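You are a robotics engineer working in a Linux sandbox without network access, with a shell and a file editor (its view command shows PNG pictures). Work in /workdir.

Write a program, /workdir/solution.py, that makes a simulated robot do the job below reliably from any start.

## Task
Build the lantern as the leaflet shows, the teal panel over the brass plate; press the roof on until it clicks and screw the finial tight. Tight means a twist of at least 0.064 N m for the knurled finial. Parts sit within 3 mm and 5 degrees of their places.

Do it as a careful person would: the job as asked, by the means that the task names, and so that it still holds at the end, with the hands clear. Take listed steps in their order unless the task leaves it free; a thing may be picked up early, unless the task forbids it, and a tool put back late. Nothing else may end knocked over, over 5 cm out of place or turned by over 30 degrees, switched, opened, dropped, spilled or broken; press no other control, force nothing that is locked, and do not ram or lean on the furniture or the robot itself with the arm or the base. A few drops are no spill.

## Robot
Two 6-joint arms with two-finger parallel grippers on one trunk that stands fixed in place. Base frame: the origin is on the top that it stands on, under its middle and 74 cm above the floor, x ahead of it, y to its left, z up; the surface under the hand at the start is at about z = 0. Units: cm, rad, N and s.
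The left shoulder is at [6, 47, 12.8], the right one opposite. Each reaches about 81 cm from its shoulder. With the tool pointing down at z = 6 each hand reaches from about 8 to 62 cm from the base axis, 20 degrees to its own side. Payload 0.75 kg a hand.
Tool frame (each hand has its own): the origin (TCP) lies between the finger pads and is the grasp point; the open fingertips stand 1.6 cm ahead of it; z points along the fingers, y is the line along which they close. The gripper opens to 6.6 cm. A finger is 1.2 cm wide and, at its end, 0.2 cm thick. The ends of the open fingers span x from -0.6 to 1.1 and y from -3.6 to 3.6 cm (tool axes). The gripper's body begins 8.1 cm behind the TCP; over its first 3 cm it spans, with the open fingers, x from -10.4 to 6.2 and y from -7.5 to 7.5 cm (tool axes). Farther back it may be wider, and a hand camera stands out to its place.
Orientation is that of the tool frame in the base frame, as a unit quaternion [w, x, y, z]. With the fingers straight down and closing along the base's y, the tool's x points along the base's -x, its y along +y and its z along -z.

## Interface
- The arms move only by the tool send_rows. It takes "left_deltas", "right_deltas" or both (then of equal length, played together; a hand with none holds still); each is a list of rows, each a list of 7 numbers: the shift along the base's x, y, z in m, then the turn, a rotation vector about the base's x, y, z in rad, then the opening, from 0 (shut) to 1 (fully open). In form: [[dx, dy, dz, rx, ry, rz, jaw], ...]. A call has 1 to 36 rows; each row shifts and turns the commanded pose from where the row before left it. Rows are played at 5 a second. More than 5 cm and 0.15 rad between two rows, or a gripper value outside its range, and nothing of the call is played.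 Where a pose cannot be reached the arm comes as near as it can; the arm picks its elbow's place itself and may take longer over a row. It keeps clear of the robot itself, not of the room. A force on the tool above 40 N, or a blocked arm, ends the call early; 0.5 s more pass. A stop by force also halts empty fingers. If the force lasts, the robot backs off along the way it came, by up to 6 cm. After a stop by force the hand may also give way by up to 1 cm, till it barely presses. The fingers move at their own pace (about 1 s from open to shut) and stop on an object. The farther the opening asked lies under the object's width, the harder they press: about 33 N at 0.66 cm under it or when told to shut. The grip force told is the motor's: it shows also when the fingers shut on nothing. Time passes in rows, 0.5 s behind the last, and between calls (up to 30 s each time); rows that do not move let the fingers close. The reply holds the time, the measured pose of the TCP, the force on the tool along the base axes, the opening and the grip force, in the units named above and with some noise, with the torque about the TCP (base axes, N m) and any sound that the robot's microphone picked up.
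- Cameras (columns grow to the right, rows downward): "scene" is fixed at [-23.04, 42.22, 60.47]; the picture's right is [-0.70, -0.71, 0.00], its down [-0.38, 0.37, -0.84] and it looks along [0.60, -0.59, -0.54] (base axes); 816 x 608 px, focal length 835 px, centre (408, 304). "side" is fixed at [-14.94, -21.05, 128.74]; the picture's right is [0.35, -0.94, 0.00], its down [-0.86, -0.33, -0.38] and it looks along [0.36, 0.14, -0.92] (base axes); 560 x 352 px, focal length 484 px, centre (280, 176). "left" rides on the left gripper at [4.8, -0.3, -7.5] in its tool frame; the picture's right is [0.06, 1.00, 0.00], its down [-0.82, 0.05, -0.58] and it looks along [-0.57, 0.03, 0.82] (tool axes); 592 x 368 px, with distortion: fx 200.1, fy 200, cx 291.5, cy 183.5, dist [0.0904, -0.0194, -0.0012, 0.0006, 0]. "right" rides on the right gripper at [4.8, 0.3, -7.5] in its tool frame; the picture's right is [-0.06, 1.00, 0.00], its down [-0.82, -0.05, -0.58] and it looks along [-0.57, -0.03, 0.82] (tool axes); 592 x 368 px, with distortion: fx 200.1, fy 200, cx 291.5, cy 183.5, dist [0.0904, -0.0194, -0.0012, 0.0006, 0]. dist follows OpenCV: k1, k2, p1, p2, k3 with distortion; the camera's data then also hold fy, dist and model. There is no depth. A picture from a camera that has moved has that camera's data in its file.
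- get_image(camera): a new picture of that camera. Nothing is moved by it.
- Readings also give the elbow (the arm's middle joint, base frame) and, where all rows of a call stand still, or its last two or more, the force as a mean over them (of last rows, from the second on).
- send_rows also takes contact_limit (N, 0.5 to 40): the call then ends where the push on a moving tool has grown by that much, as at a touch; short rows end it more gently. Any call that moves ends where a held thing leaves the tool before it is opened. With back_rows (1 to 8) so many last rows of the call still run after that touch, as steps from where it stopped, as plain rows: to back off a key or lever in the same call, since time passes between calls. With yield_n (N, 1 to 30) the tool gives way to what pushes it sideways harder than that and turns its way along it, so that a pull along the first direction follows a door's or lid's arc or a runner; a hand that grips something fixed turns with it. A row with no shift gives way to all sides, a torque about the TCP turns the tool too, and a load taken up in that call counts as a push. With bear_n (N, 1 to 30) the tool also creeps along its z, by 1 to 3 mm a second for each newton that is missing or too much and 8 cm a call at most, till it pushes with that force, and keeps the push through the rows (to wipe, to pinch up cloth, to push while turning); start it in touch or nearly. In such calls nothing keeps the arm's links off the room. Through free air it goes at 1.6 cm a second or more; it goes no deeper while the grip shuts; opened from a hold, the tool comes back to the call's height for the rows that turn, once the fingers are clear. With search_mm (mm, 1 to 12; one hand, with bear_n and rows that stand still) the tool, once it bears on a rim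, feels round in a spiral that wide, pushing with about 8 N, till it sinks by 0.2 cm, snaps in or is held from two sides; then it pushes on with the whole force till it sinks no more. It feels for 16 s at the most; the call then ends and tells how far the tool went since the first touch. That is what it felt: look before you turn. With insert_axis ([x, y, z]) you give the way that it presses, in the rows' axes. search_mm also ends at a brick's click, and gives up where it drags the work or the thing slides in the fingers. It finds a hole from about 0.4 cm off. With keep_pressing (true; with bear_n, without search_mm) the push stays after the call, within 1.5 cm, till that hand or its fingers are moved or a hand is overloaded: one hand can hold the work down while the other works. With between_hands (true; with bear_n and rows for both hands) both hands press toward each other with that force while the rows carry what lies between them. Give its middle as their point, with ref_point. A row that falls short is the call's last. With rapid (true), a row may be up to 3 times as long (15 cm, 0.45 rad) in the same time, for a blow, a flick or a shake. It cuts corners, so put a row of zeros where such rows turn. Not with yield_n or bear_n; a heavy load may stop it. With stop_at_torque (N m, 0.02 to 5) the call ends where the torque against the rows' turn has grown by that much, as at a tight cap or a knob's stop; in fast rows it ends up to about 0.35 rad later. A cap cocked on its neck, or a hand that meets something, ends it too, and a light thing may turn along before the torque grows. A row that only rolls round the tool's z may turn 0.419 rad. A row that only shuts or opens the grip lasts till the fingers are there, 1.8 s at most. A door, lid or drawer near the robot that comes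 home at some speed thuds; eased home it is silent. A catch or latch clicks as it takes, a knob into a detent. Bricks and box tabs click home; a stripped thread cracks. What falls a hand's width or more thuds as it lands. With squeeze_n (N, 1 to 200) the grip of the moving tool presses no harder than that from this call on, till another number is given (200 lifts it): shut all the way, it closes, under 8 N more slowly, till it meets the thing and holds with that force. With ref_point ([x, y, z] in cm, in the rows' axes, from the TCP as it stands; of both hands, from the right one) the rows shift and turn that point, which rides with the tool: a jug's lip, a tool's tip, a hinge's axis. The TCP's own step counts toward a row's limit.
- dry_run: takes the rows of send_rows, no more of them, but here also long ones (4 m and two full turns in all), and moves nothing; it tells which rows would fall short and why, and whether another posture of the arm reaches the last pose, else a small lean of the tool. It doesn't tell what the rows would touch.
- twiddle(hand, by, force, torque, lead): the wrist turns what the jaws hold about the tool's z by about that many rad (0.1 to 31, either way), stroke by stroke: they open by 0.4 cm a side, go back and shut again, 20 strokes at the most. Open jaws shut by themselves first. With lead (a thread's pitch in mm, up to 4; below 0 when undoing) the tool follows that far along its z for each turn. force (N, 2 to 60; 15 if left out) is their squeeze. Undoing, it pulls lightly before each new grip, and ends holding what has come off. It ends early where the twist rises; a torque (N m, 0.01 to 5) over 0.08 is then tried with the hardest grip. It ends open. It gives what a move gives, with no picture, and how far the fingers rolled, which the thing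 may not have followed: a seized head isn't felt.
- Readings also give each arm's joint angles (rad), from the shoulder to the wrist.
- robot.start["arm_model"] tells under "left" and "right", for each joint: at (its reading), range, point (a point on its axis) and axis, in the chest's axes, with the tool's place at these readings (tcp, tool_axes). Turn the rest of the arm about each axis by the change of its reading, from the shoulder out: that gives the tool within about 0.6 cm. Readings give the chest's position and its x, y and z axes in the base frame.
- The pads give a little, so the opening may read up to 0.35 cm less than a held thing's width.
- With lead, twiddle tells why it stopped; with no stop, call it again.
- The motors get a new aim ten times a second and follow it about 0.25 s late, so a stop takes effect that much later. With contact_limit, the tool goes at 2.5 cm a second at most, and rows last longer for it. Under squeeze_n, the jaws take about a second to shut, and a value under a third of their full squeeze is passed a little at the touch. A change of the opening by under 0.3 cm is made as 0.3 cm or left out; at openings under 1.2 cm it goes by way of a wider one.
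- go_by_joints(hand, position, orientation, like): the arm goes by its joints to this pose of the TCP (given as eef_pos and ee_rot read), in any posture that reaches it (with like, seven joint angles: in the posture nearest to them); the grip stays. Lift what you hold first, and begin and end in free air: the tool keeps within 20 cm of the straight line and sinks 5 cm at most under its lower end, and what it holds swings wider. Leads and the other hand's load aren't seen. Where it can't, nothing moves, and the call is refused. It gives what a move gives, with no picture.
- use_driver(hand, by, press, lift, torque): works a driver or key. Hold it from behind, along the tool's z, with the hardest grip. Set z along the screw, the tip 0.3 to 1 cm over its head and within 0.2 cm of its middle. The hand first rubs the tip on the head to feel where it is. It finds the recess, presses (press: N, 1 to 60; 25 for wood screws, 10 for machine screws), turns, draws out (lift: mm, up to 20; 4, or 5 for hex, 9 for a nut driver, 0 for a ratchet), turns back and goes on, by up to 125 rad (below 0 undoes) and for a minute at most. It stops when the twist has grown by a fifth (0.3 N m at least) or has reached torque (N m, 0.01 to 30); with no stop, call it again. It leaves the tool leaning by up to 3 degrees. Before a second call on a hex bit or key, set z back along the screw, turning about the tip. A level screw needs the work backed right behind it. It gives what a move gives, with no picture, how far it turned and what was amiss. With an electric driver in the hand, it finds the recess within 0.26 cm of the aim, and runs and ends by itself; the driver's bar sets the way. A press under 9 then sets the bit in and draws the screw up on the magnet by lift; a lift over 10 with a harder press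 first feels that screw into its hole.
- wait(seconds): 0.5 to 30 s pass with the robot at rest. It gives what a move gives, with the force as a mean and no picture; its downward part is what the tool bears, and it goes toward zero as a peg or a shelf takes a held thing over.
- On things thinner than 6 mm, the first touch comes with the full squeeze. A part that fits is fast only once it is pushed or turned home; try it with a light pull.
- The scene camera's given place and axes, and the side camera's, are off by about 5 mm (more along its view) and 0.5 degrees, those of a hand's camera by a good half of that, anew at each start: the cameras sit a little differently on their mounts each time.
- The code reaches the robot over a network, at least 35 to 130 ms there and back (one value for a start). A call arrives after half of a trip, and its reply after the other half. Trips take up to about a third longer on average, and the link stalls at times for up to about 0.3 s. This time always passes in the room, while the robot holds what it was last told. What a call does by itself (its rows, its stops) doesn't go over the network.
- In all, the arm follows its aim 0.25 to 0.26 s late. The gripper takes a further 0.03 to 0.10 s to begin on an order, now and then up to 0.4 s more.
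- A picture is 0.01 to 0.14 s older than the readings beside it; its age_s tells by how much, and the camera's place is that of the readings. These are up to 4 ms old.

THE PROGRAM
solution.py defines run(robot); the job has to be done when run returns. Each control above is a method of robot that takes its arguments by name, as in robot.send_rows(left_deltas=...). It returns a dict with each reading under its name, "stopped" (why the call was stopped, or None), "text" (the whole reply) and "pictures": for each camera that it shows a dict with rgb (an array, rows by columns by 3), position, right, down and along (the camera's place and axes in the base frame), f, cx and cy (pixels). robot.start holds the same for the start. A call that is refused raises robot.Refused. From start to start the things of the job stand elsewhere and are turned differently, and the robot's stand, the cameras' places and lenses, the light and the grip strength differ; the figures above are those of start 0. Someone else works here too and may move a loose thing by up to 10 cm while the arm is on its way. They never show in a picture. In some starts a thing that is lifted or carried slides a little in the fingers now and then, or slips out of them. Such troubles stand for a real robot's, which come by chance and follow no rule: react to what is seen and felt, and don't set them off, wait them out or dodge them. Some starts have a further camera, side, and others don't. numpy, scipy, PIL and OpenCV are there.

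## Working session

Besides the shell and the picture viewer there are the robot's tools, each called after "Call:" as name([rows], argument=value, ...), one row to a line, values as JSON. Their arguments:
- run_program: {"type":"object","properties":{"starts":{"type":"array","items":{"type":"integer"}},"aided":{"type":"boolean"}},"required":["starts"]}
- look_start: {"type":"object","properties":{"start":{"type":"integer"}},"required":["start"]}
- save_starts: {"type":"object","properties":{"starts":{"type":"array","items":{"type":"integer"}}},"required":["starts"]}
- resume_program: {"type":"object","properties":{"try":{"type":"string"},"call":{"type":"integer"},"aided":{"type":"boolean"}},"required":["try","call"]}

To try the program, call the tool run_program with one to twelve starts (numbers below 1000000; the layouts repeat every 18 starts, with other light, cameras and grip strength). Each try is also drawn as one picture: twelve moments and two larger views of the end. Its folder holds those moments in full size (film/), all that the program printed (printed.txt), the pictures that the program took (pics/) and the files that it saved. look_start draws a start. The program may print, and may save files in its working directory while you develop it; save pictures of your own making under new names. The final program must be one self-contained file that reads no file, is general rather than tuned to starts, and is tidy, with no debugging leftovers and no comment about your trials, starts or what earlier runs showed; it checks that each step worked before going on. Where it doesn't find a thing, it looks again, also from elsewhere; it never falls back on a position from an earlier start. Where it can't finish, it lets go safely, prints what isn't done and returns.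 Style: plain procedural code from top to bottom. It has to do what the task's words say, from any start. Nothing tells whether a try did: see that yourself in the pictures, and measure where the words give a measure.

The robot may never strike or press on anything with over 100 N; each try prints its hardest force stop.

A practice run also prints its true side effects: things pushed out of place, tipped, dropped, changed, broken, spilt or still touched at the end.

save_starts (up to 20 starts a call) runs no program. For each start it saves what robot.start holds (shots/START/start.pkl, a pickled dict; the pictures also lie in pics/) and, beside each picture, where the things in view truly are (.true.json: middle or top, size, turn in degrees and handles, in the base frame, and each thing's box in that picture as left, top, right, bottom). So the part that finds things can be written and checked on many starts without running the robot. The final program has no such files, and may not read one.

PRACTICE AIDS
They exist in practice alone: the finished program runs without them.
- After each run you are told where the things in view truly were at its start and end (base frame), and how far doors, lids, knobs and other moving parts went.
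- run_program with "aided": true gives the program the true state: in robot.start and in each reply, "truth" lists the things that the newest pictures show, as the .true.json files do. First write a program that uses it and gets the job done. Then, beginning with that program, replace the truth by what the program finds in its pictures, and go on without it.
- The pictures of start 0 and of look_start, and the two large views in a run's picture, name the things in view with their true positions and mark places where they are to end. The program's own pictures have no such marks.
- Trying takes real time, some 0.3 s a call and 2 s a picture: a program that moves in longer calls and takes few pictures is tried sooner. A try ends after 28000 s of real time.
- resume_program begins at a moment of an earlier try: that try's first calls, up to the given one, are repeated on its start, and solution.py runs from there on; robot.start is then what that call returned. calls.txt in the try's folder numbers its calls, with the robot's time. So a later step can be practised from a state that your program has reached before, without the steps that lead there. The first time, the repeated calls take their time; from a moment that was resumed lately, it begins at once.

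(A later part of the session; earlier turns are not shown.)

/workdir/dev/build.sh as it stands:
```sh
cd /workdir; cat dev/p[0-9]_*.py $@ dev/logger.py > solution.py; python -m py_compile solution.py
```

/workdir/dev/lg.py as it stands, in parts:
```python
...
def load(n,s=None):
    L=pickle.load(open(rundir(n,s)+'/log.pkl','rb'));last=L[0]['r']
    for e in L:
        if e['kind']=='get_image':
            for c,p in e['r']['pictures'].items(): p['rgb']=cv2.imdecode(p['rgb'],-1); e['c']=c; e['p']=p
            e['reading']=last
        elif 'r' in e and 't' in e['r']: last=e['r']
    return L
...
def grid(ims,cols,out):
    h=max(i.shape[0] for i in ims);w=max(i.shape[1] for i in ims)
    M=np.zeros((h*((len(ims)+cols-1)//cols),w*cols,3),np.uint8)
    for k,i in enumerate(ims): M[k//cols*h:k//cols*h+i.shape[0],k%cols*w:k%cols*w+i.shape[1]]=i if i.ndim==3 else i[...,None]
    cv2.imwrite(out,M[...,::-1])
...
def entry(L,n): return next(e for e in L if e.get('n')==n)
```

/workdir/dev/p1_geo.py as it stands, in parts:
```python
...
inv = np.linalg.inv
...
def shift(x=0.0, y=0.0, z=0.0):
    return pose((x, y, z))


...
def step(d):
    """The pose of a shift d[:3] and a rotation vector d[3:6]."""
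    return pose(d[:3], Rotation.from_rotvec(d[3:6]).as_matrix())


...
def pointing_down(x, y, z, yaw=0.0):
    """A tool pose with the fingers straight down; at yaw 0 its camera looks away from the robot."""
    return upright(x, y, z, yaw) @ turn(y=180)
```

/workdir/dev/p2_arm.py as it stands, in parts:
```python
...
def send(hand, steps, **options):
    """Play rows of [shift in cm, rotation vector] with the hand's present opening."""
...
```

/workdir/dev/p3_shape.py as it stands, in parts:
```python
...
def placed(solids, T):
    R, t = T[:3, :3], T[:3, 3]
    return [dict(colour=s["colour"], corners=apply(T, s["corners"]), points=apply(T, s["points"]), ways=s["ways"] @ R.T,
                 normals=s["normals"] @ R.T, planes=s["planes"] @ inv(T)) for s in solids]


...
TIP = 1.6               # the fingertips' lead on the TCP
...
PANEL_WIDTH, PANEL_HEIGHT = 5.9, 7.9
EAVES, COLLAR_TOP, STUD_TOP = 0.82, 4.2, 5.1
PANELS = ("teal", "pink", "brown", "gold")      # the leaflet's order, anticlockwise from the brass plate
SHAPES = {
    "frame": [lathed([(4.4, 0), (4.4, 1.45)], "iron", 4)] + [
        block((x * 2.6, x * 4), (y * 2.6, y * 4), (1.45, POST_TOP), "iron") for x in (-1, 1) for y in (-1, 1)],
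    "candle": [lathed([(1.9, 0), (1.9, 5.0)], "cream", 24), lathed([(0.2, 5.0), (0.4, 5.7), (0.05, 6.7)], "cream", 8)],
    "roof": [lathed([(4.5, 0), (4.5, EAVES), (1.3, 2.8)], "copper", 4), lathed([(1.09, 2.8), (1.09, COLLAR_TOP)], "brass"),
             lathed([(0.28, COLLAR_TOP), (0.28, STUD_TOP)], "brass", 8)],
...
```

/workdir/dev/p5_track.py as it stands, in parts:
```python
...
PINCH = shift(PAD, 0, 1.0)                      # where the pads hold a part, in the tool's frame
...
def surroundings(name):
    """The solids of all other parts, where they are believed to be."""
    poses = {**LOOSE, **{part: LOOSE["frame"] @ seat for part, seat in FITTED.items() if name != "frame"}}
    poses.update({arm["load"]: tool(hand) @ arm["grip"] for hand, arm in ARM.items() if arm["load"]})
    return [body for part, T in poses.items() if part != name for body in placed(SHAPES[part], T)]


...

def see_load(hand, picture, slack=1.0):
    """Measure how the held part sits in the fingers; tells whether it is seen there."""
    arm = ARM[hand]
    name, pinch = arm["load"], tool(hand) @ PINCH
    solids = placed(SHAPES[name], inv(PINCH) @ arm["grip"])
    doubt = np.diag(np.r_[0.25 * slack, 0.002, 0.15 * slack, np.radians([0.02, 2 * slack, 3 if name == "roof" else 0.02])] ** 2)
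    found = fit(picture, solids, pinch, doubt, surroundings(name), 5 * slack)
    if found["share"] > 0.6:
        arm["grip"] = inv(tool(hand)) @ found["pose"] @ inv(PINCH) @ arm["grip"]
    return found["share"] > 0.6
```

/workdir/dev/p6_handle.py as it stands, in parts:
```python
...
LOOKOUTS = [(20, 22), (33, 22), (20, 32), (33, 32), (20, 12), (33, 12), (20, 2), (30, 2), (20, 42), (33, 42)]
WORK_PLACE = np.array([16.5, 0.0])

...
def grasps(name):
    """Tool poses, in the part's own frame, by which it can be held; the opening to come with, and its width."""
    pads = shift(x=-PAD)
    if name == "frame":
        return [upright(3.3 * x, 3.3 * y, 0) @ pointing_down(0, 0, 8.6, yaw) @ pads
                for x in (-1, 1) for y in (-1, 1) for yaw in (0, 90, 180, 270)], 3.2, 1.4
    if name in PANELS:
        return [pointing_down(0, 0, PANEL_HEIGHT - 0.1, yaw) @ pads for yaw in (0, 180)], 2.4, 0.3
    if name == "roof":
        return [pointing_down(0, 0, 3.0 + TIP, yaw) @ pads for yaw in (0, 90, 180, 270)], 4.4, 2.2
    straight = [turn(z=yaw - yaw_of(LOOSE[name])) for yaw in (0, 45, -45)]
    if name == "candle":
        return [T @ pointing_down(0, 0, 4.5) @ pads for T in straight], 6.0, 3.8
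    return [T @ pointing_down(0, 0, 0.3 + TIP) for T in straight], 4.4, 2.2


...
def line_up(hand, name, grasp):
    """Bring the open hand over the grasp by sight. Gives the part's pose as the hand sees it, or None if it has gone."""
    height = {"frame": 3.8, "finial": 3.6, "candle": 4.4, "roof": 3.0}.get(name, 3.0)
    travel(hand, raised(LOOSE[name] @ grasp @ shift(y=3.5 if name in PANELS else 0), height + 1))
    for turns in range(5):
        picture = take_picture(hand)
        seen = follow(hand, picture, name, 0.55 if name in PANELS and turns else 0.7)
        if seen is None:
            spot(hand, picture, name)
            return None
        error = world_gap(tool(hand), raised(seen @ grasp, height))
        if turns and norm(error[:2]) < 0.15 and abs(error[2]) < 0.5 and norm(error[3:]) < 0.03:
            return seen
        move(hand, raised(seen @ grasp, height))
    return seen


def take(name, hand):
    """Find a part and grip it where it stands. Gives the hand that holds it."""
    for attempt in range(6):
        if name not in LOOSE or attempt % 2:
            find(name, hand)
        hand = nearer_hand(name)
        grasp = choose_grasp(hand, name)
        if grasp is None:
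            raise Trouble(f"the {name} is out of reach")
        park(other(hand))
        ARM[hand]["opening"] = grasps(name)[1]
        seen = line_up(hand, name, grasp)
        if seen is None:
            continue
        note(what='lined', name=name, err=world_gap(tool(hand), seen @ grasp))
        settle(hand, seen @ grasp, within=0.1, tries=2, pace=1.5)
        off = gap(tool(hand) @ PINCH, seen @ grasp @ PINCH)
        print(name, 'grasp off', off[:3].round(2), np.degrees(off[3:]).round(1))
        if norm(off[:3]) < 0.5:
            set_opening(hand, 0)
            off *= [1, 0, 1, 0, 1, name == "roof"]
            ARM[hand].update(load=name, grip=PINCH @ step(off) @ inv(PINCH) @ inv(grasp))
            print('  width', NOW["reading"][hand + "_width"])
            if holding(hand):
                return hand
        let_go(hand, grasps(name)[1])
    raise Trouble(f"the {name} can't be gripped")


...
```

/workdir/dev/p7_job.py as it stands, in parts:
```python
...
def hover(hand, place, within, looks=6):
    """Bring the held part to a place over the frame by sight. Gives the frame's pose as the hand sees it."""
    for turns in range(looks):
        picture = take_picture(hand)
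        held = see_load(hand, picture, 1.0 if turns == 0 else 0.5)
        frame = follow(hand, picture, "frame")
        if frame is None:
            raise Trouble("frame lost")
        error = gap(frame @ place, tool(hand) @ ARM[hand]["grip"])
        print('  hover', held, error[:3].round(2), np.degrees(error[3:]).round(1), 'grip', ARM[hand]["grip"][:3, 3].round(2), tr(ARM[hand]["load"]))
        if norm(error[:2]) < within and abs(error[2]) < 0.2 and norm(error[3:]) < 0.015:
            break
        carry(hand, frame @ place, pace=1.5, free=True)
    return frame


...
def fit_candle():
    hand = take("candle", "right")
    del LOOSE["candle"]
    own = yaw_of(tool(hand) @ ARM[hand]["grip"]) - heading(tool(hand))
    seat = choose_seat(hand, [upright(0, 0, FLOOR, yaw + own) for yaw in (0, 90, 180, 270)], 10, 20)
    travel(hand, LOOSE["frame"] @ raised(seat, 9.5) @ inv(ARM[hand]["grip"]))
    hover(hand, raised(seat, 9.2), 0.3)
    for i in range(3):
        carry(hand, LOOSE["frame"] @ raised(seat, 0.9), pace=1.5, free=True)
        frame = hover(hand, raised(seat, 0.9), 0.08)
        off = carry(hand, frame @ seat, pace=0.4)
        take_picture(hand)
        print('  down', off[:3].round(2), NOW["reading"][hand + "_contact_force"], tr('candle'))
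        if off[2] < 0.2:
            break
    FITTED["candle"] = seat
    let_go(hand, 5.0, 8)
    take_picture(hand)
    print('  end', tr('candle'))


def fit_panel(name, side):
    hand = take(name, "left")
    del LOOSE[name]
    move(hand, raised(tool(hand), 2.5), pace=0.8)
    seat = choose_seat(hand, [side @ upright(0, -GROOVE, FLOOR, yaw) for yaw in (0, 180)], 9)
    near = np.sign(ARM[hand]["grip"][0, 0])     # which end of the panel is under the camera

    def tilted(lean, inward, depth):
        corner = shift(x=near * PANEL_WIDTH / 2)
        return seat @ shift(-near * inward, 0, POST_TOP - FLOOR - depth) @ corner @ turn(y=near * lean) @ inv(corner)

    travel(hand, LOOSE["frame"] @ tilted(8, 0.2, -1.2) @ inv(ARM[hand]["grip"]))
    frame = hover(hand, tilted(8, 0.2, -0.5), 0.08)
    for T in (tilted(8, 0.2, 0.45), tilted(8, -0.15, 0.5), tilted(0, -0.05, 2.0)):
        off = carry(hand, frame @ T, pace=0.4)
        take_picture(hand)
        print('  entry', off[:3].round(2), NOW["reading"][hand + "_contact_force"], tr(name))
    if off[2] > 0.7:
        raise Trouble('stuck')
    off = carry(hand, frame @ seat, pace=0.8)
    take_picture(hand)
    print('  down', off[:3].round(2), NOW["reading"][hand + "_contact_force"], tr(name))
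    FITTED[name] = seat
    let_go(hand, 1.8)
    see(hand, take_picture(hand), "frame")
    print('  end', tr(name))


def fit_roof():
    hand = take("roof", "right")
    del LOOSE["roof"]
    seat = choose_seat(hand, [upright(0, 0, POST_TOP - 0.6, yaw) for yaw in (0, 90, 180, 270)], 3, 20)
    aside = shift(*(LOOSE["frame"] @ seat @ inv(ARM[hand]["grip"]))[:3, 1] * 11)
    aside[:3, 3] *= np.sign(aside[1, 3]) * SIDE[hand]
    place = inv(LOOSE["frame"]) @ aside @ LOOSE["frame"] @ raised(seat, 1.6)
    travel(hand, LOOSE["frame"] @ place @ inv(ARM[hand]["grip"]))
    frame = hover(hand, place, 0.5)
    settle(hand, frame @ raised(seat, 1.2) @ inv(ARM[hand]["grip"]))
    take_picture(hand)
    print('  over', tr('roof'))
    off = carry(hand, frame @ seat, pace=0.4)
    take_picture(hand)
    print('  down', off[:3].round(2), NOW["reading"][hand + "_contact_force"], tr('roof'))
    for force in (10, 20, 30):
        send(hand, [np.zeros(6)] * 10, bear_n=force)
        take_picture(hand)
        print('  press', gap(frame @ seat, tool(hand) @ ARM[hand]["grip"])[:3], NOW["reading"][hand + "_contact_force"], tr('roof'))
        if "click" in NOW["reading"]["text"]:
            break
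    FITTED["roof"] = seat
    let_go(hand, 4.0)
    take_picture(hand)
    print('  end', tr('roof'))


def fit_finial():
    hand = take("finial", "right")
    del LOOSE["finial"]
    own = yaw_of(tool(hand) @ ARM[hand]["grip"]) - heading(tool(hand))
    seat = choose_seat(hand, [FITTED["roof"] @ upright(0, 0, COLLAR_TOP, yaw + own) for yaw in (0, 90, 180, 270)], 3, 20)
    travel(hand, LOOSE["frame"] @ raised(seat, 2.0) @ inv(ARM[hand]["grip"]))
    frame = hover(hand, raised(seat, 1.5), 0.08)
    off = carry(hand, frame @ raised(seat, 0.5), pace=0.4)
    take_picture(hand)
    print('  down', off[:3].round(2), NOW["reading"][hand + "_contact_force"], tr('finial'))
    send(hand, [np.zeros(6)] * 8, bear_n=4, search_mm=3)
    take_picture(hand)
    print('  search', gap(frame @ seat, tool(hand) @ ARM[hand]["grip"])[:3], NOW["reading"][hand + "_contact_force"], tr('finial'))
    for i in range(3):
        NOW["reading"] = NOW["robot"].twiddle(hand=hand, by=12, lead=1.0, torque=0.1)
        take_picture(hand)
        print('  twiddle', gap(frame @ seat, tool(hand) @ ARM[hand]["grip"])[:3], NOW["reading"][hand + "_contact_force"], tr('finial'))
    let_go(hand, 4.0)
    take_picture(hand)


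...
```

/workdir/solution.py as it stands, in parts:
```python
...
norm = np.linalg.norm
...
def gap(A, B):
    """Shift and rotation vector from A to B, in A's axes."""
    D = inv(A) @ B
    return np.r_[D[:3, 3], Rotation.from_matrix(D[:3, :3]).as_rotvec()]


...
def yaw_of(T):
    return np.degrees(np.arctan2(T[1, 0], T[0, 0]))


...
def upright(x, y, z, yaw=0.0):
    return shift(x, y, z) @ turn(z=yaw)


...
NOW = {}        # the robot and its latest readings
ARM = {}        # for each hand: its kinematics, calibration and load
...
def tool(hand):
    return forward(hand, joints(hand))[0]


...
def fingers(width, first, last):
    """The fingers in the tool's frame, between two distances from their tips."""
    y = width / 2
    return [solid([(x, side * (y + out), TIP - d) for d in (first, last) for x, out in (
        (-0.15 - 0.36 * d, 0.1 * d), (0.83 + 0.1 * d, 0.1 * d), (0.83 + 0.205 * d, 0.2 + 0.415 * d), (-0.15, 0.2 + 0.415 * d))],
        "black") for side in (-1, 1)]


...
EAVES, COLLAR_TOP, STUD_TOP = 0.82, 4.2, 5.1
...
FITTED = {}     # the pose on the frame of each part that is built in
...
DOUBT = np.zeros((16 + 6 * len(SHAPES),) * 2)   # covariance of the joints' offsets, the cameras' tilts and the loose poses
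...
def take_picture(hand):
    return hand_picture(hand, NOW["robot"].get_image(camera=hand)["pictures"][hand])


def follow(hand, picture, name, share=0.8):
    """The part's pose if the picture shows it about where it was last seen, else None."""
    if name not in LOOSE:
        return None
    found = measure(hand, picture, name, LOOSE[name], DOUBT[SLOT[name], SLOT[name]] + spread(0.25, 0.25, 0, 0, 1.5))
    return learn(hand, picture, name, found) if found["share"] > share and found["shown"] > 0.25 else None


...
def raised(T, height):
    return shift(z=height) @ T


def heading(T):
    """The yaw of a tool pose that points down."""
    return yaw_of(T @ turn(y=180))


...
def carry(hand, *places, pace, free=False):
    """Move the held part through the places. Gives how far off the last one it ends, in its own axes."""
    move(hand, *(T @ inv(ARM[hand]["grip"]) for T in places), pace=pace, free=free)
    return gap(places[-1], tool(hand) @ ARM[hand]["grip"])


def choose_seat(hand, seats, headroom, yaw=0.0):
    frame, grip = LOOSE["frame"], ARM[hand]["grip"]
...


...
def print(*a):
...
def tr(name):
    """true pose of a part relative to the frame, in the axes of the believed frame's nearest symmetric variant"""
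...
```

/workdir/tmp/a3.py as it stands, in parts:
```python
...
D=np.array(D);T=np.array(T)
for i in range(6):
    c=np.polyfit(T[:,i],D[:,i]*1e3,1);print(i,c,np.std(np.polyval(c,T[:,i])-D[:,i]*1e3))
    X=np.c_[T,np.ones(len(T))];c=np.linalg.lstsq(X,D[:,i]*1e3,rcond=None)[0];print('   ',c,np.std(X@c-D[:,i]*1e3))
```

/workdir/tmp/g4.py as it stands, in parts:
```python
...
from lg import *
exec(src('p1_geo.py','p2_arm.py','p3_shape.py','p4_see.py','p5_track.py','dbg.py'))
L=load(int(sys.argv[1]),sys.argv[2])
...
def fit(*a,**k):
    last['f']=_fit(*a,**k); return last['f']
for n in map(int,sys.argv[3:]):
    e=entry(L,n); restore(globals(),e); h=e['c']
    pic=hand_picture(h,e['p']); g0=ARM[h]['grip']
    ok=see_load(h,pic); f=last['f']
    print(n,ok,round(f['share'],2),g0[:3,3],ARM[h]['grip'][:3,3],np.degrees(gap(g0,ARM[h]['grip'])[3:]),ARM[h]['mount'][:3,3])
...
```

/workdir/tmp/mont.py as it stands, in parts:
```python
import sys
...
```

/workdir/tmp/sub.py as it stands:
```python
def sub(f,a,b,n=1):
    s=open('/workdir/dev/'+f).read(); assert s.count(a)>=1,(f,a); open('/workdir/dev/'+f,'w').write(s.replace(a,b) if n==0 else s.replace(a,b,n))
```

```bash
cd /workdir && cat > dev/resume.py <<'E'
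# usage: resume.py run start call experiment.py : builds solution.py that goes on after that call; experiment defines exp(robot)
import sys,base64,os; sys.path.insert(0,'/workdir/dev')
from lg import *
L=load(int(sys.argv[1]),sys.argv[2]); n=int(sys.argv[3])
st=entry(L,n+1)['state']
last=[e['r'] for e in L if e.get('n',0)<=n and 'r' in e and 't' in e['r']][-1]
last={k:v for k,v in last.items() if k not in('pictures','truth')}
blob=base64.b64encode(pickle.dumps((st,last))).decode()
open('/workdir/tmp/res_part.py','w').write(open(sys.argv[4]).read()+'''
def run(robot):
    import pickle,base64
    st,last=pickle.loads(base64.b64decode(%r))
    for k in ('ARM','LOOSE','FITTED'): globals()[k].update(st[k])
    DOUBT[:]=st['DOUBT']; NOW.update(st.get('NOW',{})); NOW.update(robot=robot,reading=robot.start if 't' in robot.start else last)
    exp(robot)
'''%blob)
os.system('sh /workdir/dev/build.sh tmp/res_part.py')
E
cat > tmp/x1.py <<'E'
def exp(robot):
    hand='right'
    own = yaw_of(tool(hand) @ ARM[hand]["grip"]) - heading(tool(hand))
    seat = choose_seat(hand, [FITTED["roof"] @ upright(0, 0, COLLAR_TOP, yaw + own) for yaw in (0, 90, 180, 270)], 3, 20)
    def state(tag):
        picture = take_picture(hand); frame = follow(hand, picture, 'frame')
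        e = gap(frame @ seat, tool(hand) @ ARM[hand]["grip"])
        print(tag, e[:3], 'r %.2f' % norm(e[:2]), NOW["reading"][hand + "_contact_force"], tr('finial'))
        return frame
    for i in range(12):
        frame = state('up')
        carry(hand, frame @ raised(seat, 1.25), pace=0.5, free=True)
        frame = state(' hov')
        carry(hand, frame @ raised(seat, 0.55), pace=0.25)
        frame = state('  down')
        carry(hand, frame @ raised(seat, 1.4), pace=0.5, free=True)
E
python dev/resume.py 12 7 209 tmp/x1.py; P=runs/012_start7/pics; python tmp/mont.py tmp/a.png 4 4 $P/232_right.png:240,60,360,220:g $P/244_right.png:240,60,360,220:g $P/246_right.png:240,60,360,220:g $P/254_right.png:240,60,360,220:g
```

```text
(no output)
```

Call:
resume_program(try="012_start7", call=209, aided=true)

```text
start 7: the program ran to its end; ended at 373 s after 72 calls; force stops 0; side effects: lan finial is still touched; picture: runs/013_start7/film.png
truly, at the start (base frame, cm): lantern frame middle [26.7, 2.6, 4.8], turned -37.0 degrees; teal lantern panel middle [36.9, 27.4, 4.5], turned -86.0 degrees; pink lantern panel middle [26.7, 26.6, 4.5], turned -86.0 degrees; brown lantern panel middle [41.6, 27.7, 4.5], turned -86.0 degrees; gold lantern panel middle [31.7, 26.9, 4.5], turned -86.0 degrees; battery candle middle [28.6, -16.1, 3.9], turned -94.0 degrees; lantern roof middle [38.1, -23.8, 3.2], turned -94.0 degrees; knurled finial middle [27.4, -25.0, 2.1], turned -94.0 degrees; panel tray middle [34.3, 27.1, 0.9], turned -86.0 degrees; lantern tray middle [33.6, -22.4, 0.6], turned -94.0 degrees; fretwork lantern leaflet middle [60.3, 5.6, 13.3], turned -88.0 degrees; pink t-shirt middle [31.5, 60.7, 2.2], its own corners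 (two of the hem, then the upper outer ends) [[33.8, 55.7, 0.3], [30.9, 61.1, 0.2], [37.7, 64.0, 0.1], [20.0, 56.3, 0.2]], the middle of its top edge [28.0, 65.2, 0.2], 22% lying open
truly, at the end (base frame, cm): lantern frame middle [15.6, 1.1, 4.8], turned -43.0 degrees; teal lantern panel middle [13.3, -1.4, 5.6], turned -42.0 degrees; pink lantern panel middle [18.2, -1.2, 5.6], turned 47.0 degrees; brown lantern panel middle [18.0, 3.7, 5.6], turned -43.0 degrees; gold lantern panel middle [13.1, 3.5, 5.6], turned 47.0 degrees; battery candle middle [15.6, 1.1, 5.0], turned -45.0 degrees; lantern roof middle [15.6, 1.1, 11.6], turned -43.0 degrees; knurled finial middle [15.7, 1.3, 16.5], turned -49.0 degrees; panel tray middle [34.2, 27.1, 0.9], turned -86.0 degrees; lantern tray middle [33.6, -22.4, 0.6], turned -94.0 degrees; pink t-shirt middle [31.5, 60.7, 2.2], its own corners (two of the hem, then the upper outer ends) [[33.8, 55.7, 0.3], [30.9, 61.1, 0.2], [37.7, 64.0, 0.1], [20.0, 56.3, 0.2]], the middle of its top edge [28.0, 65.2, 0.2], 22% lying open; fretwork lantern leaflet middle [60.3, 5.6, 13.3], turned -88.0 degrees
t0
 23   down [0.02 0.03 0.73] r 0.03 [1.3, 9.5, 4.7] T(-0.00 0.14) z13.9 y-4 t6 F[15.7, 1.3] -46 t0
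 25 up [ 0.1  -0.03  1.55] r 0.11 [2.0, 5.4, 3.7] T(0.08 0.21) z14.7 y-7 t6 F[15.6, 1.2] -43 t0
 27  hov [ 0.04 -0.1   0.95] r 0.11 [1.8, 5.1, 0.1] T(0.15 0.14) z14.1 y-5 t6 F[15.6, 1.2] -43 t0
 29   down [-0.   -0.    0.77] r 0.00 [-1.9, -11.7, -6.9] T(0.00 0.14) z13.9 y-5 t6 F[15.6, 1.1] -43 t0
 31 up [-0.   -0.19  1.37] r 0.19 [-2.6, -9.7, -5.9] T(0.22 0.20) z14.5 y-5 t6 F[15.5, 1.1] -43 t0
 33  hov [0.19 0.09 1.25] r 0.21 [0.6, 4.1, 0.9] T(-0.06 0.36) z14.4 y-4 t6 F[15.5, 1.1] -43 t0
 35   down [-0.03 -0.03  0.91] r 0.05 [-0.1, 1.0, 0.3] T(0.07 0.07) z14.1 y-4 t5 F[15.5, 1.1] -43 t0
 37 up [-0.14 -0.15  1.42] r 0.21 [-2.9, -7.4, -5.6] T(0.21 0.06) z14.6 y-4 t6 F[15.5, 1.1] -43 t0
 39  hov [ 0.02 -0.06  1.23] r 0.06 [-2.4, -10.3, -5.8] T(0.08 0.21) z14.4 y-4 t6 F[15.5, 1.1] -43 t0
 41   down [0.02 0.03 0.74] r 0.04 [-0.8, -1.4, -1.5] T(-0.06 0.21) z13.9 y-4 t6 F[15.6, 1.1] -43 t0
 43 up [-0.1  -0.1   1.39] r 0.14 [-1.7, -8.4, -5.9] T(0.07 0.07) z14.5 y-4 t6 F[15.6, 1.1] -43 t0
 45  hov [0.12 0.05 1.43] r 0.13 [2.0, 2.8, 0.9] T(-0.06 0.21) z14.6 y-4 t5 F[15.6, 1.1] -43 t0
 47   down [0.02 0.03 0.75] r 0.03 [-1.4, -1.9, -0.3] T(-0.06 0.21) z13.9 y-4 t6 F[15.6, 1.1] -43 t0
 49 up [0.07 0.02 1.5 ] r 0.07 [0.4, 4.2, 0.2] T(-0.06 0.21) z14.6 y-4 t6 F[15.6, 1.1] -43 t0
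 51  hov [0.1  0.07 1.45] r 0.12 [2.3, 10.1, 4.5] T(-0.13 0.29) z14.6 y-4 t6 F[15.6, 1.1] -43 t0
 53   down [0.02 0.02 0.74] r 0.03 [2.8, 10.2, 7.4] T(-0.06 0.21) z13.9 y-4 t6 F[15.6, 1.1] -43 t0
 55 up [-0.08 -0.01  1.45] r 0.08 [-1.7, -6.8, -4.1] T(-0.07 0.07) z14.6 y-4 t6 F[15.6, 1.1] -43 t0
 57  hov [0.04 0.   1.12] r 0.04 [1.5, 5.8, 1.1] T(-0.06 0.21) z14.3 y-4 t6 F[15.6, 1.1] -43 t0
 59   down [0.02 0.01 0.74] r 0.03 [0.1, 1.7, -0.1] T(-0.06 0.21) z13.9 y-4 t6 F[15.6, 1.1] -43 t0
 61 up [-0.1  -0.03  1.38] r 0.11 [-2.2, -10.7, -6.7] T(-0.00 0.00) z14.5 y-4 t6 F[15.6, 1.1] -43 t0
 63  hov [-0.   -0.03  1.3 ] r 0.03 [-1.5, -5.0, -4.1] T(0.00 0.14) z14.5 y-4 t6 F[15.6, 1.1] -43 t0
 65   down [0.02 0.03 0.74] r 0.04 [0.2, 1.0, -1.6] T(0.00 0.14) z13.9 y-4 t6 F[15.6, 1.2] -43 t0
 67 up [0.01 0.01 1.6 ] r 0.01 [-2.6, -9.4, -5.6] T(0.00 0.14) z14.7 y-4 t6 F[15.6, 1.2] -43 t0
 69  hov [ 0.04 -0.05  1.41] r 0.06 [-2.2, -9.5, -5.2] T(0.00 0.14) z14.5 y-4 t6 F[15.6, 1.2] -43 t0
 71   down [0.01 0.06 0.67] r 0.06 [-2.0, -8.1, -6.6] T(-0.07 0.07) z14.0 y-5 t1 F[15.6, 1.2] -43 t1
 72 real 77 s, cpu 11 s
```

View /workdir/tmp/a.png

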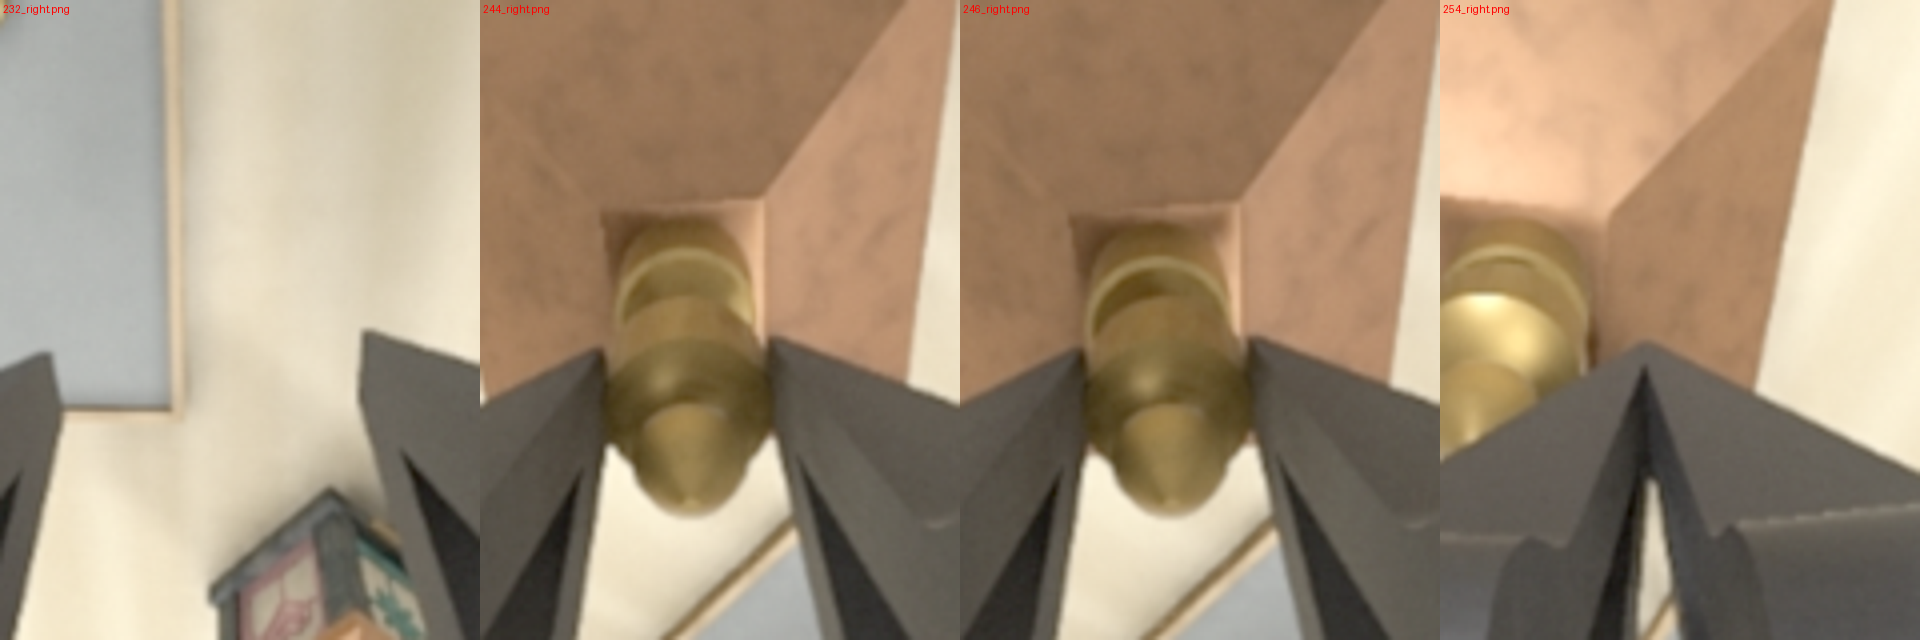

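```bash
cd /workdir && head -12 runs/013_start7/printed.txt; python - <<'E'
import sys; sys.path.insert(0,'/workdir/dev')
from lg import *
L=load(12,7)
ims=[]
for n in (180,186,197,203):
    e=entry(L,n)
    while e['kind']!='get_image': n-=1; e=entry(L,n)
    im=(255*(e['p']['rgb']/255.)**0.7).astype(np.uint8)
    ims.append(cv2.resize(im[70:200,245:345],None,fx=4.8,fy=4.8,interpolation=cv2.INTER_CUBIC))
grid(ims,4,'/workdir/tmp/a.png')
E
```

```text
  1 up [-0.01  0.03  1.68] r 0.03 [-0.2, 0.1, 0.0] T(-0.07 0.07) z14.9 y-3 t1 F[15.7, 1.2] -45 t0
  3  hov [0.12 0.03 1.37] r 0.12 [-1.6, -5.8, -4.4] T(-0.07 0.21) z14.6 y-3 t1 F[15.7, 1.2] -45 t0
  5   down [0.17 0.04 0.98] r 0.17 [3.8, 14.0, 11.7] T(-0.07 0.21) z14.2 y-3 t2 F[15.7, 1.2] -45 t0
  7 up [-0.02 -0.1   1.43] r 0.10 [-0.6, -8.4, -4.4] T(0.07 0.07) z14.6 y-4 t3 F[15.7, 1.2] -45 t0
  9  hov [ 0.04 -0.08  1.37] r 0.09 [-1.7, -6.0, -2.6] T(0.00 0.14) z14.5 y-4 t2 F[15.7, 1.2] -45 t0
 11   down [0.25 0.02 0.85] r 0.25 [1.0, 0.6, -1.3] T(0.00 0.42) z13.9 y-4 t11 F[15.7, 1.2] -45 t0
 13 up [0.13 0.05 1.32] r 0.14 [-1.7, -10.0, -7.2] T(-0.07 0.35) z14.4 y-4 t12 F[15.7, 1.2] -45 t0
 15  hov [ 0.01 -0.02  1.28] r 0.02 [-2.8, -10.6, -5.6] T(0.00 0.28) z14.3 y-4 t12 F[15.7, 1.2] -45 t0
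 17   down [0.04 0.03 0.74] r 0.05 [-1.5, -0.2, -0.9] T(-0.07 0.21) z13.9 y-4 t6 F[15.7, 1.3] -46 t0
 19 up [0.11 0.01 1.44] r 0.11 [1.6, 4.6, 1.7] T(-0.00 0.28) z14.6 y-4 t6 F[15.7, 1.3] -46 t0
 21  hov [0.07 0.14 1.08] r 0.15 [1.8, 14.0, 3.5] T(-0.07 0.21) z14.2 y-4 t6 F[15.7, 1.3] -46 t0
 23   down [0.02 0.03 0.73] r 0.03 [1.3, 9.5, 4.7] T(-0.00 0.14) z13.9 y-4 t6 F[15.7, 1.3] -46 t0
```

View /workdir/tmp/a.png

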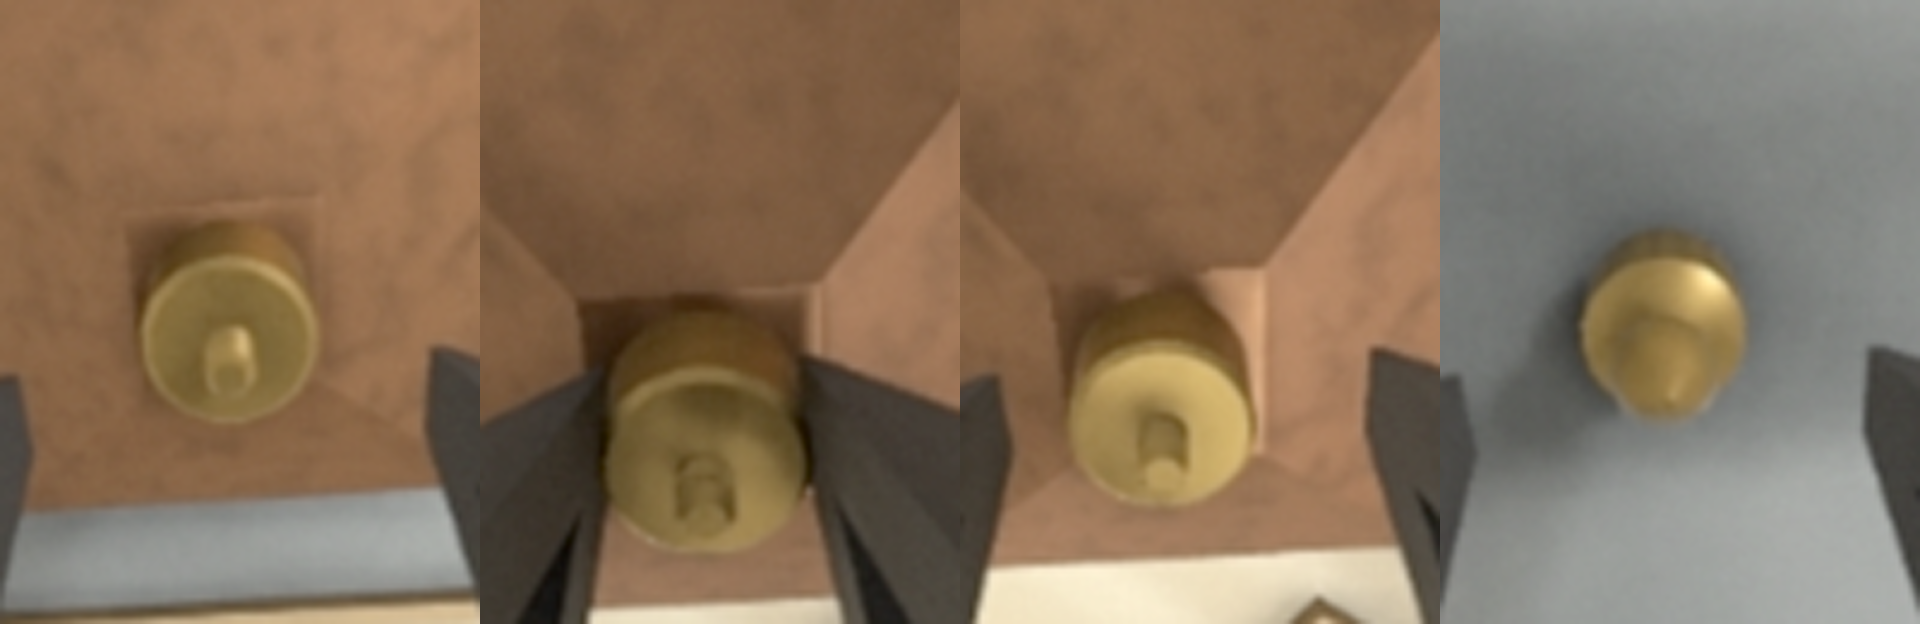

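```bash
cd /workdir
python - <<'E'
import sys; sys.path.insert(0,'/workdir/dev')
from lg import *
L=load(12,7)
for n in range(123,132):
    e=entry(L,n)
    if e['kind']=='get_image': print(n,e['reading']['left_eef_pos'],e['reading']['left_width'],[(t['centre'],t['foot_top_z'],t['yaw'],t['tilt']) for t in e['r']['truth'] if 'brown' in t['name']])
E
python tmp/g4.py 12 7 125 127 129 131
```

```text
125 [18.42, 2.73, 18.71] 0.19 [([18.1, 3.7, 15.2], [10.8, 19.5], -45.0, 8)]
127 [18.28, 2.64, 18.07] 0.19 [([17.9, 3.6, 14.5], [10.2, 18.8], -45.0, 8)]
129 [18.42, 2.52, 18.03] 0.19 [([18.1, 3.4, 13.9], [9.6, 18.2], -46.0, 8)]
131 [18.39, 2.67, 17.96] 0.19 [([18.0, 3.6, 13.9], [9.6, 18.2], -45.0, 7)]
125 True 0.65 [ 0.42 -0.    7.8 ] [0.6 0.  7.7] [-0.01  0.03 -0.  ] [ 5.08 -0.33 -7.88]
127 True 0.64 [0.6 0.  7.7] [0.61 0.   7.67] [-0.01  0.09 -0.  ] [ 5.09 -0.34 -7.88]
129 False 0.57 [0.6  0.   7.69] [0.6  0.   7.69] [ 0. -0.  0.] [ 5.09 -0.34 -7.87]
131 False 0.58 [0.6  0.   7.69] [0.6  0.   7.69] [ 0. -0.  0.] [ 5.09 -0.34 -7.87]
```

View /workdir/tmp/a.png

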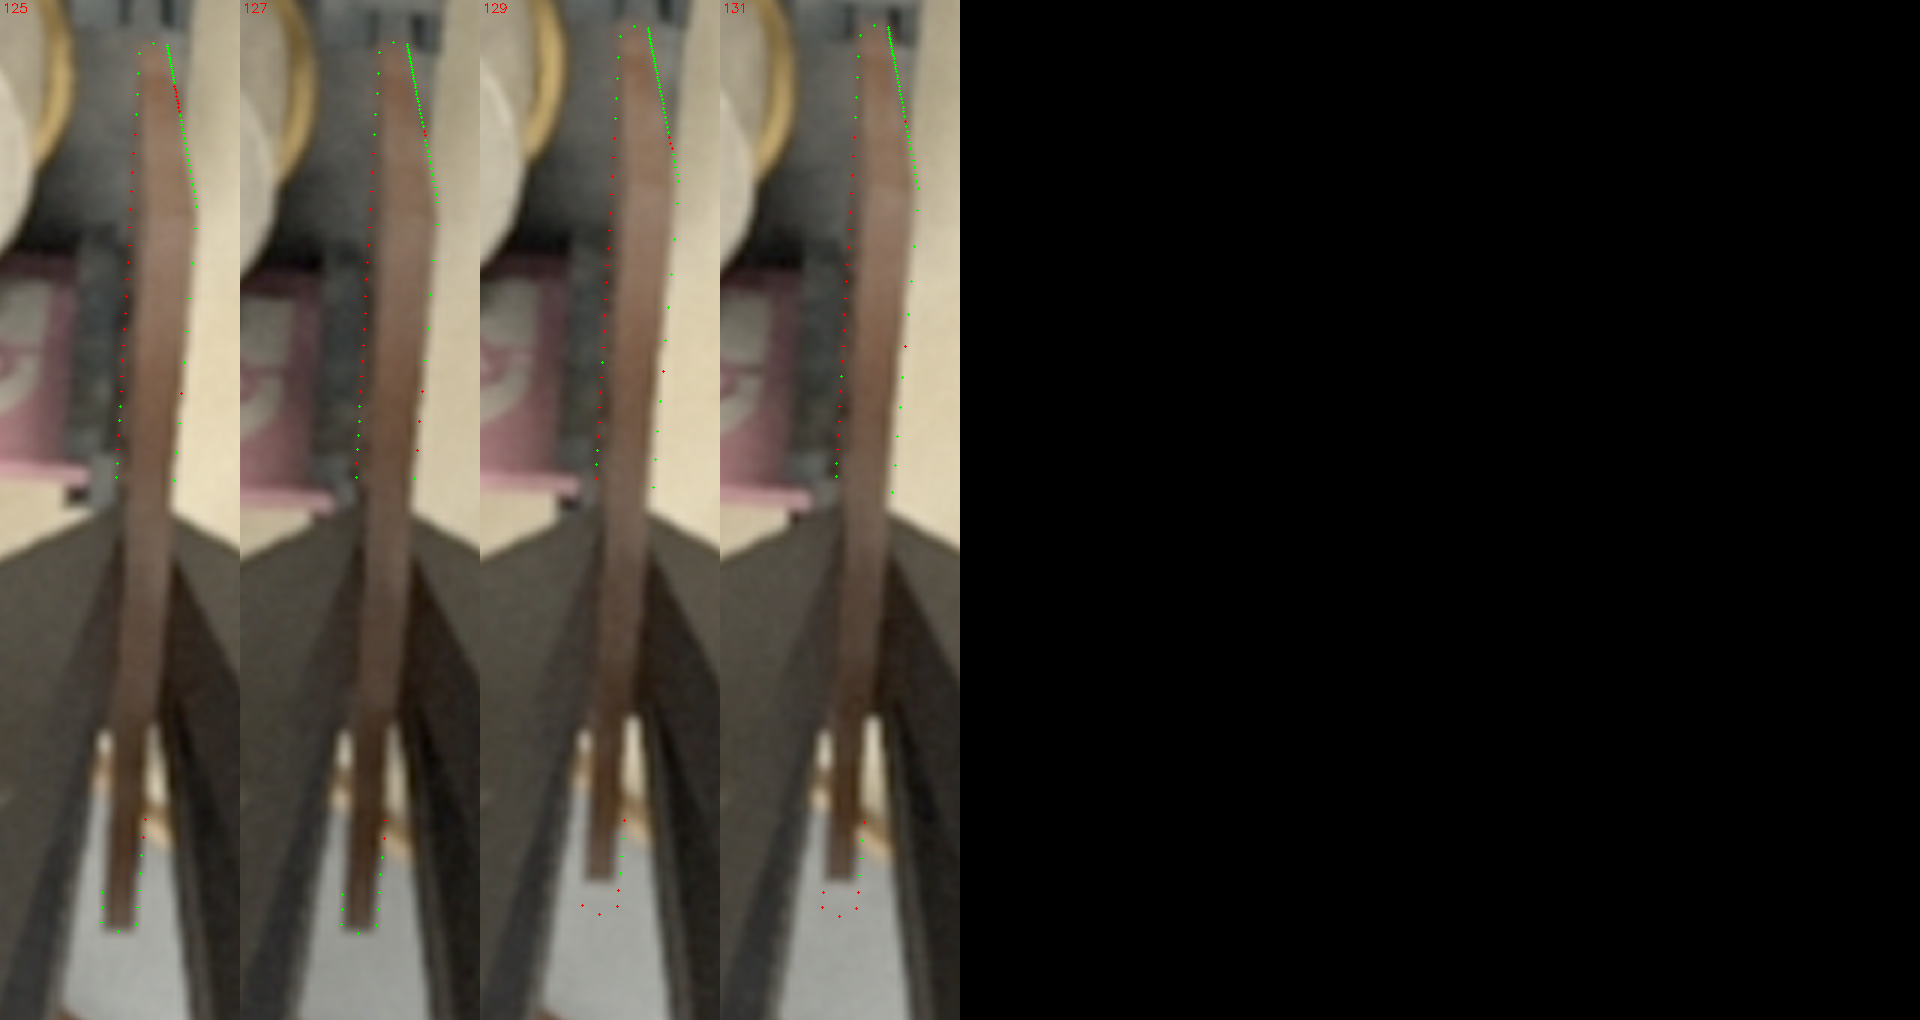

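```bash
cd /workdir && python - <<'E'
exec(open('/workdir/tmp/sub.py').read())
s=open('/workdir/dev/p5_track.py').read()
s=s[:s.index('def see_load')]+'''def see_load(hand, picture):
    """Measure how the held part sits in the fingers, where it may have slid down; tells whether it is seen there."""
    arm = ARM[hand]
    name, pinch = arm["load"], tool(hand) @ PINCH
    solids = placed(SHAPES[name], inv(PINCH) @ arm["gripped"])
    doubt = np.diag(np.r_[0.2, 0.002, 0.2, np.radians([0.02, 2, 3 if name == "roof" else 0.02])] ** 2)
    fits = [fit(picture, solids, pinch @ shift(z=slid), doubt, surroundings(name), 4) for slid in (0, 0.45, 0.9)]
    found = max(fits, key=lambda f: f["share"] - 0.03 * abs(gap(pinch, f["pose"])[2]))
    if found["share"] > 0.45:
        arm["grip"] = inv(tool(hand)) @ found["pose"] @ inv(PINCH) @ arm["gripped"]
    return found["share"] > 0.45


'''
open('/workdir/dev/p5_track.py','w').write(s)
sub('p6_handle.py','''            ARM[hand].update(load=name, grip=PINCH @ step(off) @ inv(PINCH) @ inv(grasp))
''','''            grip = PINCH @ step(off) @ inv(PINCH) @ inv(grasp)
            ARM[hand].update(load=name, gripped=grip, grip=grip)
''')
sub('p6_handle.py','PANEL_HEIGHT - 0.1, yaw','PANEL_HEIGHT - 1.2, yaw')
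sub('p6_handle.py','"roof": 3.0}.get(name, 3.0)','"roof": 3.0}.get(name, 4.1)')
sub('p6_handle.py','pointing_down(0, 0, 0.3 + TIP) for T','pointing_down(0, 0, 0.25 + TIP) @ shift(x=-0.15) for T')
sub('p6_handle.py','np.array([16.5, 0.0])','np.array([19.0, 1.0])')
sub('p3_shape.py','0.82, 4.2, 5.1','0.82, 4.2, 5.2')
sub('p7_job.py','see_load(hand, picture, 1.0 if turns == 0 else 0.5)','see_load(hand, picture)')
sub('p7_job.py','''if norm(error[:2]) < within and abs(error[2]) < 0.2 and norm(error[3:]) < 0.015:''','''if norm(error[:2] / within) < 1 and abs(error[2]) < 0.2 and norm(error[3:]) < 0.02:''')
sub('p7_job.py','''        carry(hand, frame @ place, pace=1.5, free=True)''','''        if turns < looks - 1:
            carry(hand, frame @ place, pace=1.5, free=True)''')
sub('p7_job.py','tilted(8, 0.2, -0.5), 0.08)','tilted(8, 0.2, -0.5), (0.2, 0.1))')
sub('p7_job.py','raised(seat, 0.9), 0.08)','raised(seat, 0.9), 0.12)')
sub('p7_job.py','for force in (10, 20, 30):','for force in (20, 26, 30, 30):')
sub('p7_job.py','"click" in','"heard" in')
s=open('/workdir/dev/p7_job.py').read()
a=s.index('    frame = hover(hand, raised(seat, 1.5), 0.08)'); b=s.index('def run(')
s=s[:a]+'''    for i in range(6):
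        frame = hover(hand, raised(seat, 1.3), 0.08)
        off = carry(hand, frame @ raised(seat, 0.6), pace=0.25)
        take_picture(hand)
        print('  down', off[:3].round(2), NOW["reading"][hand + "_contact_force"], tr('finial'))
        if off[2] < 0.25:
            break
    send(hand, [np.zeros(6)])
    take_picture(hand)


'''+s[b:]
open('/workdir/dev/p7_job.py','w').write(s)
E
sed -i "s/    pic=hand_picture(h,e\['p'\]); g0=ARM\[h\]\['grip'\]/    pic=hand_picture(h,e['p']); g0=ARM[h]['grip']; ARM[h].setdefault('gripped',g0); A=[]/; s/    last\['f'\]=_fit(\*a,\*\*k); return last\['f'\]/    A.append(_fit(*a,**k)); return A[-1]/; s/f=last\['f'\]/f=max(A,key=lambda f:f['share']); print([(round(f['share'],2),round(gap(tool(h)@PINCH,f['pose'])[2],2)) for f in A])/" tmp/g4.py; python tmp/g4.py 12 7 125 127 129 131 31 184 210 | sed 's/np.float64//g'; sh dev/build.sh
```

```text
[((0.67), (-0.11)), ((0.61), (0.17)), ((0.53), (0.47))]
125 True 0.67 [ 0.42 -0.    7.8 ] [0.6  0.   7.69] [-0.01  0.02 -0.  ] [ 5.08 -0.33 -7.88]
[((0.66), (-0.03)), ((0.65), (0.04)), ((0.49), (0.51))]
127 True 0.66 [0.6 0.  7.7] [0.6  0.   7.67] [-0.01  0.18 -0.  ] [ 5.09 -0.34 -7.88]
[((0.61), (0.21)), ((0.71), (0.51)), ((0.66), (0.6))]
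129 True 0.71 [0.6  0.   7.69] [0.72 0.   8.19] [-0.01 -0.05 -0.  ] [ 5.09 -0.34 -7.87]
[((0.59), (0.23)), ((0.67), (0.53)), ((0.65), (0.61))]
131 True 0.67 [0.6  0.   7.69] [0.74 0.   8.21] [-0.01 -0.54 -0.  ] [ 5.09 -0.34 -7.87]
[((0.98), (-0.01)), ((0.98), (0.01)), ((0.58), (0.67))]
31 True 0.98 [0.38 0.   4.45] [0.37 0.   4.46] [-0.    0.05  0.  ] [ 5.27  0.28 -8.03]
[((0.98), (-0.02)), ((0.98), (-0.02)), ((0.98), (-0.02))]
184 True 0.98 [0.28 0.   4.61] [ 0.19 -0.    4.59] [-0.13 -0.   -0.01] [ 5.31  0.26 -8.01]
[((0.95), (0.01)), ((0.9), (0.2)), ((0.9), (0.5))]
210 True 0.95 [ 0.17 -0.    2.07] [0.17 0.   2.08] [0.   0.36 0.  ] [ 5.33  0.26 -8.  ]
```

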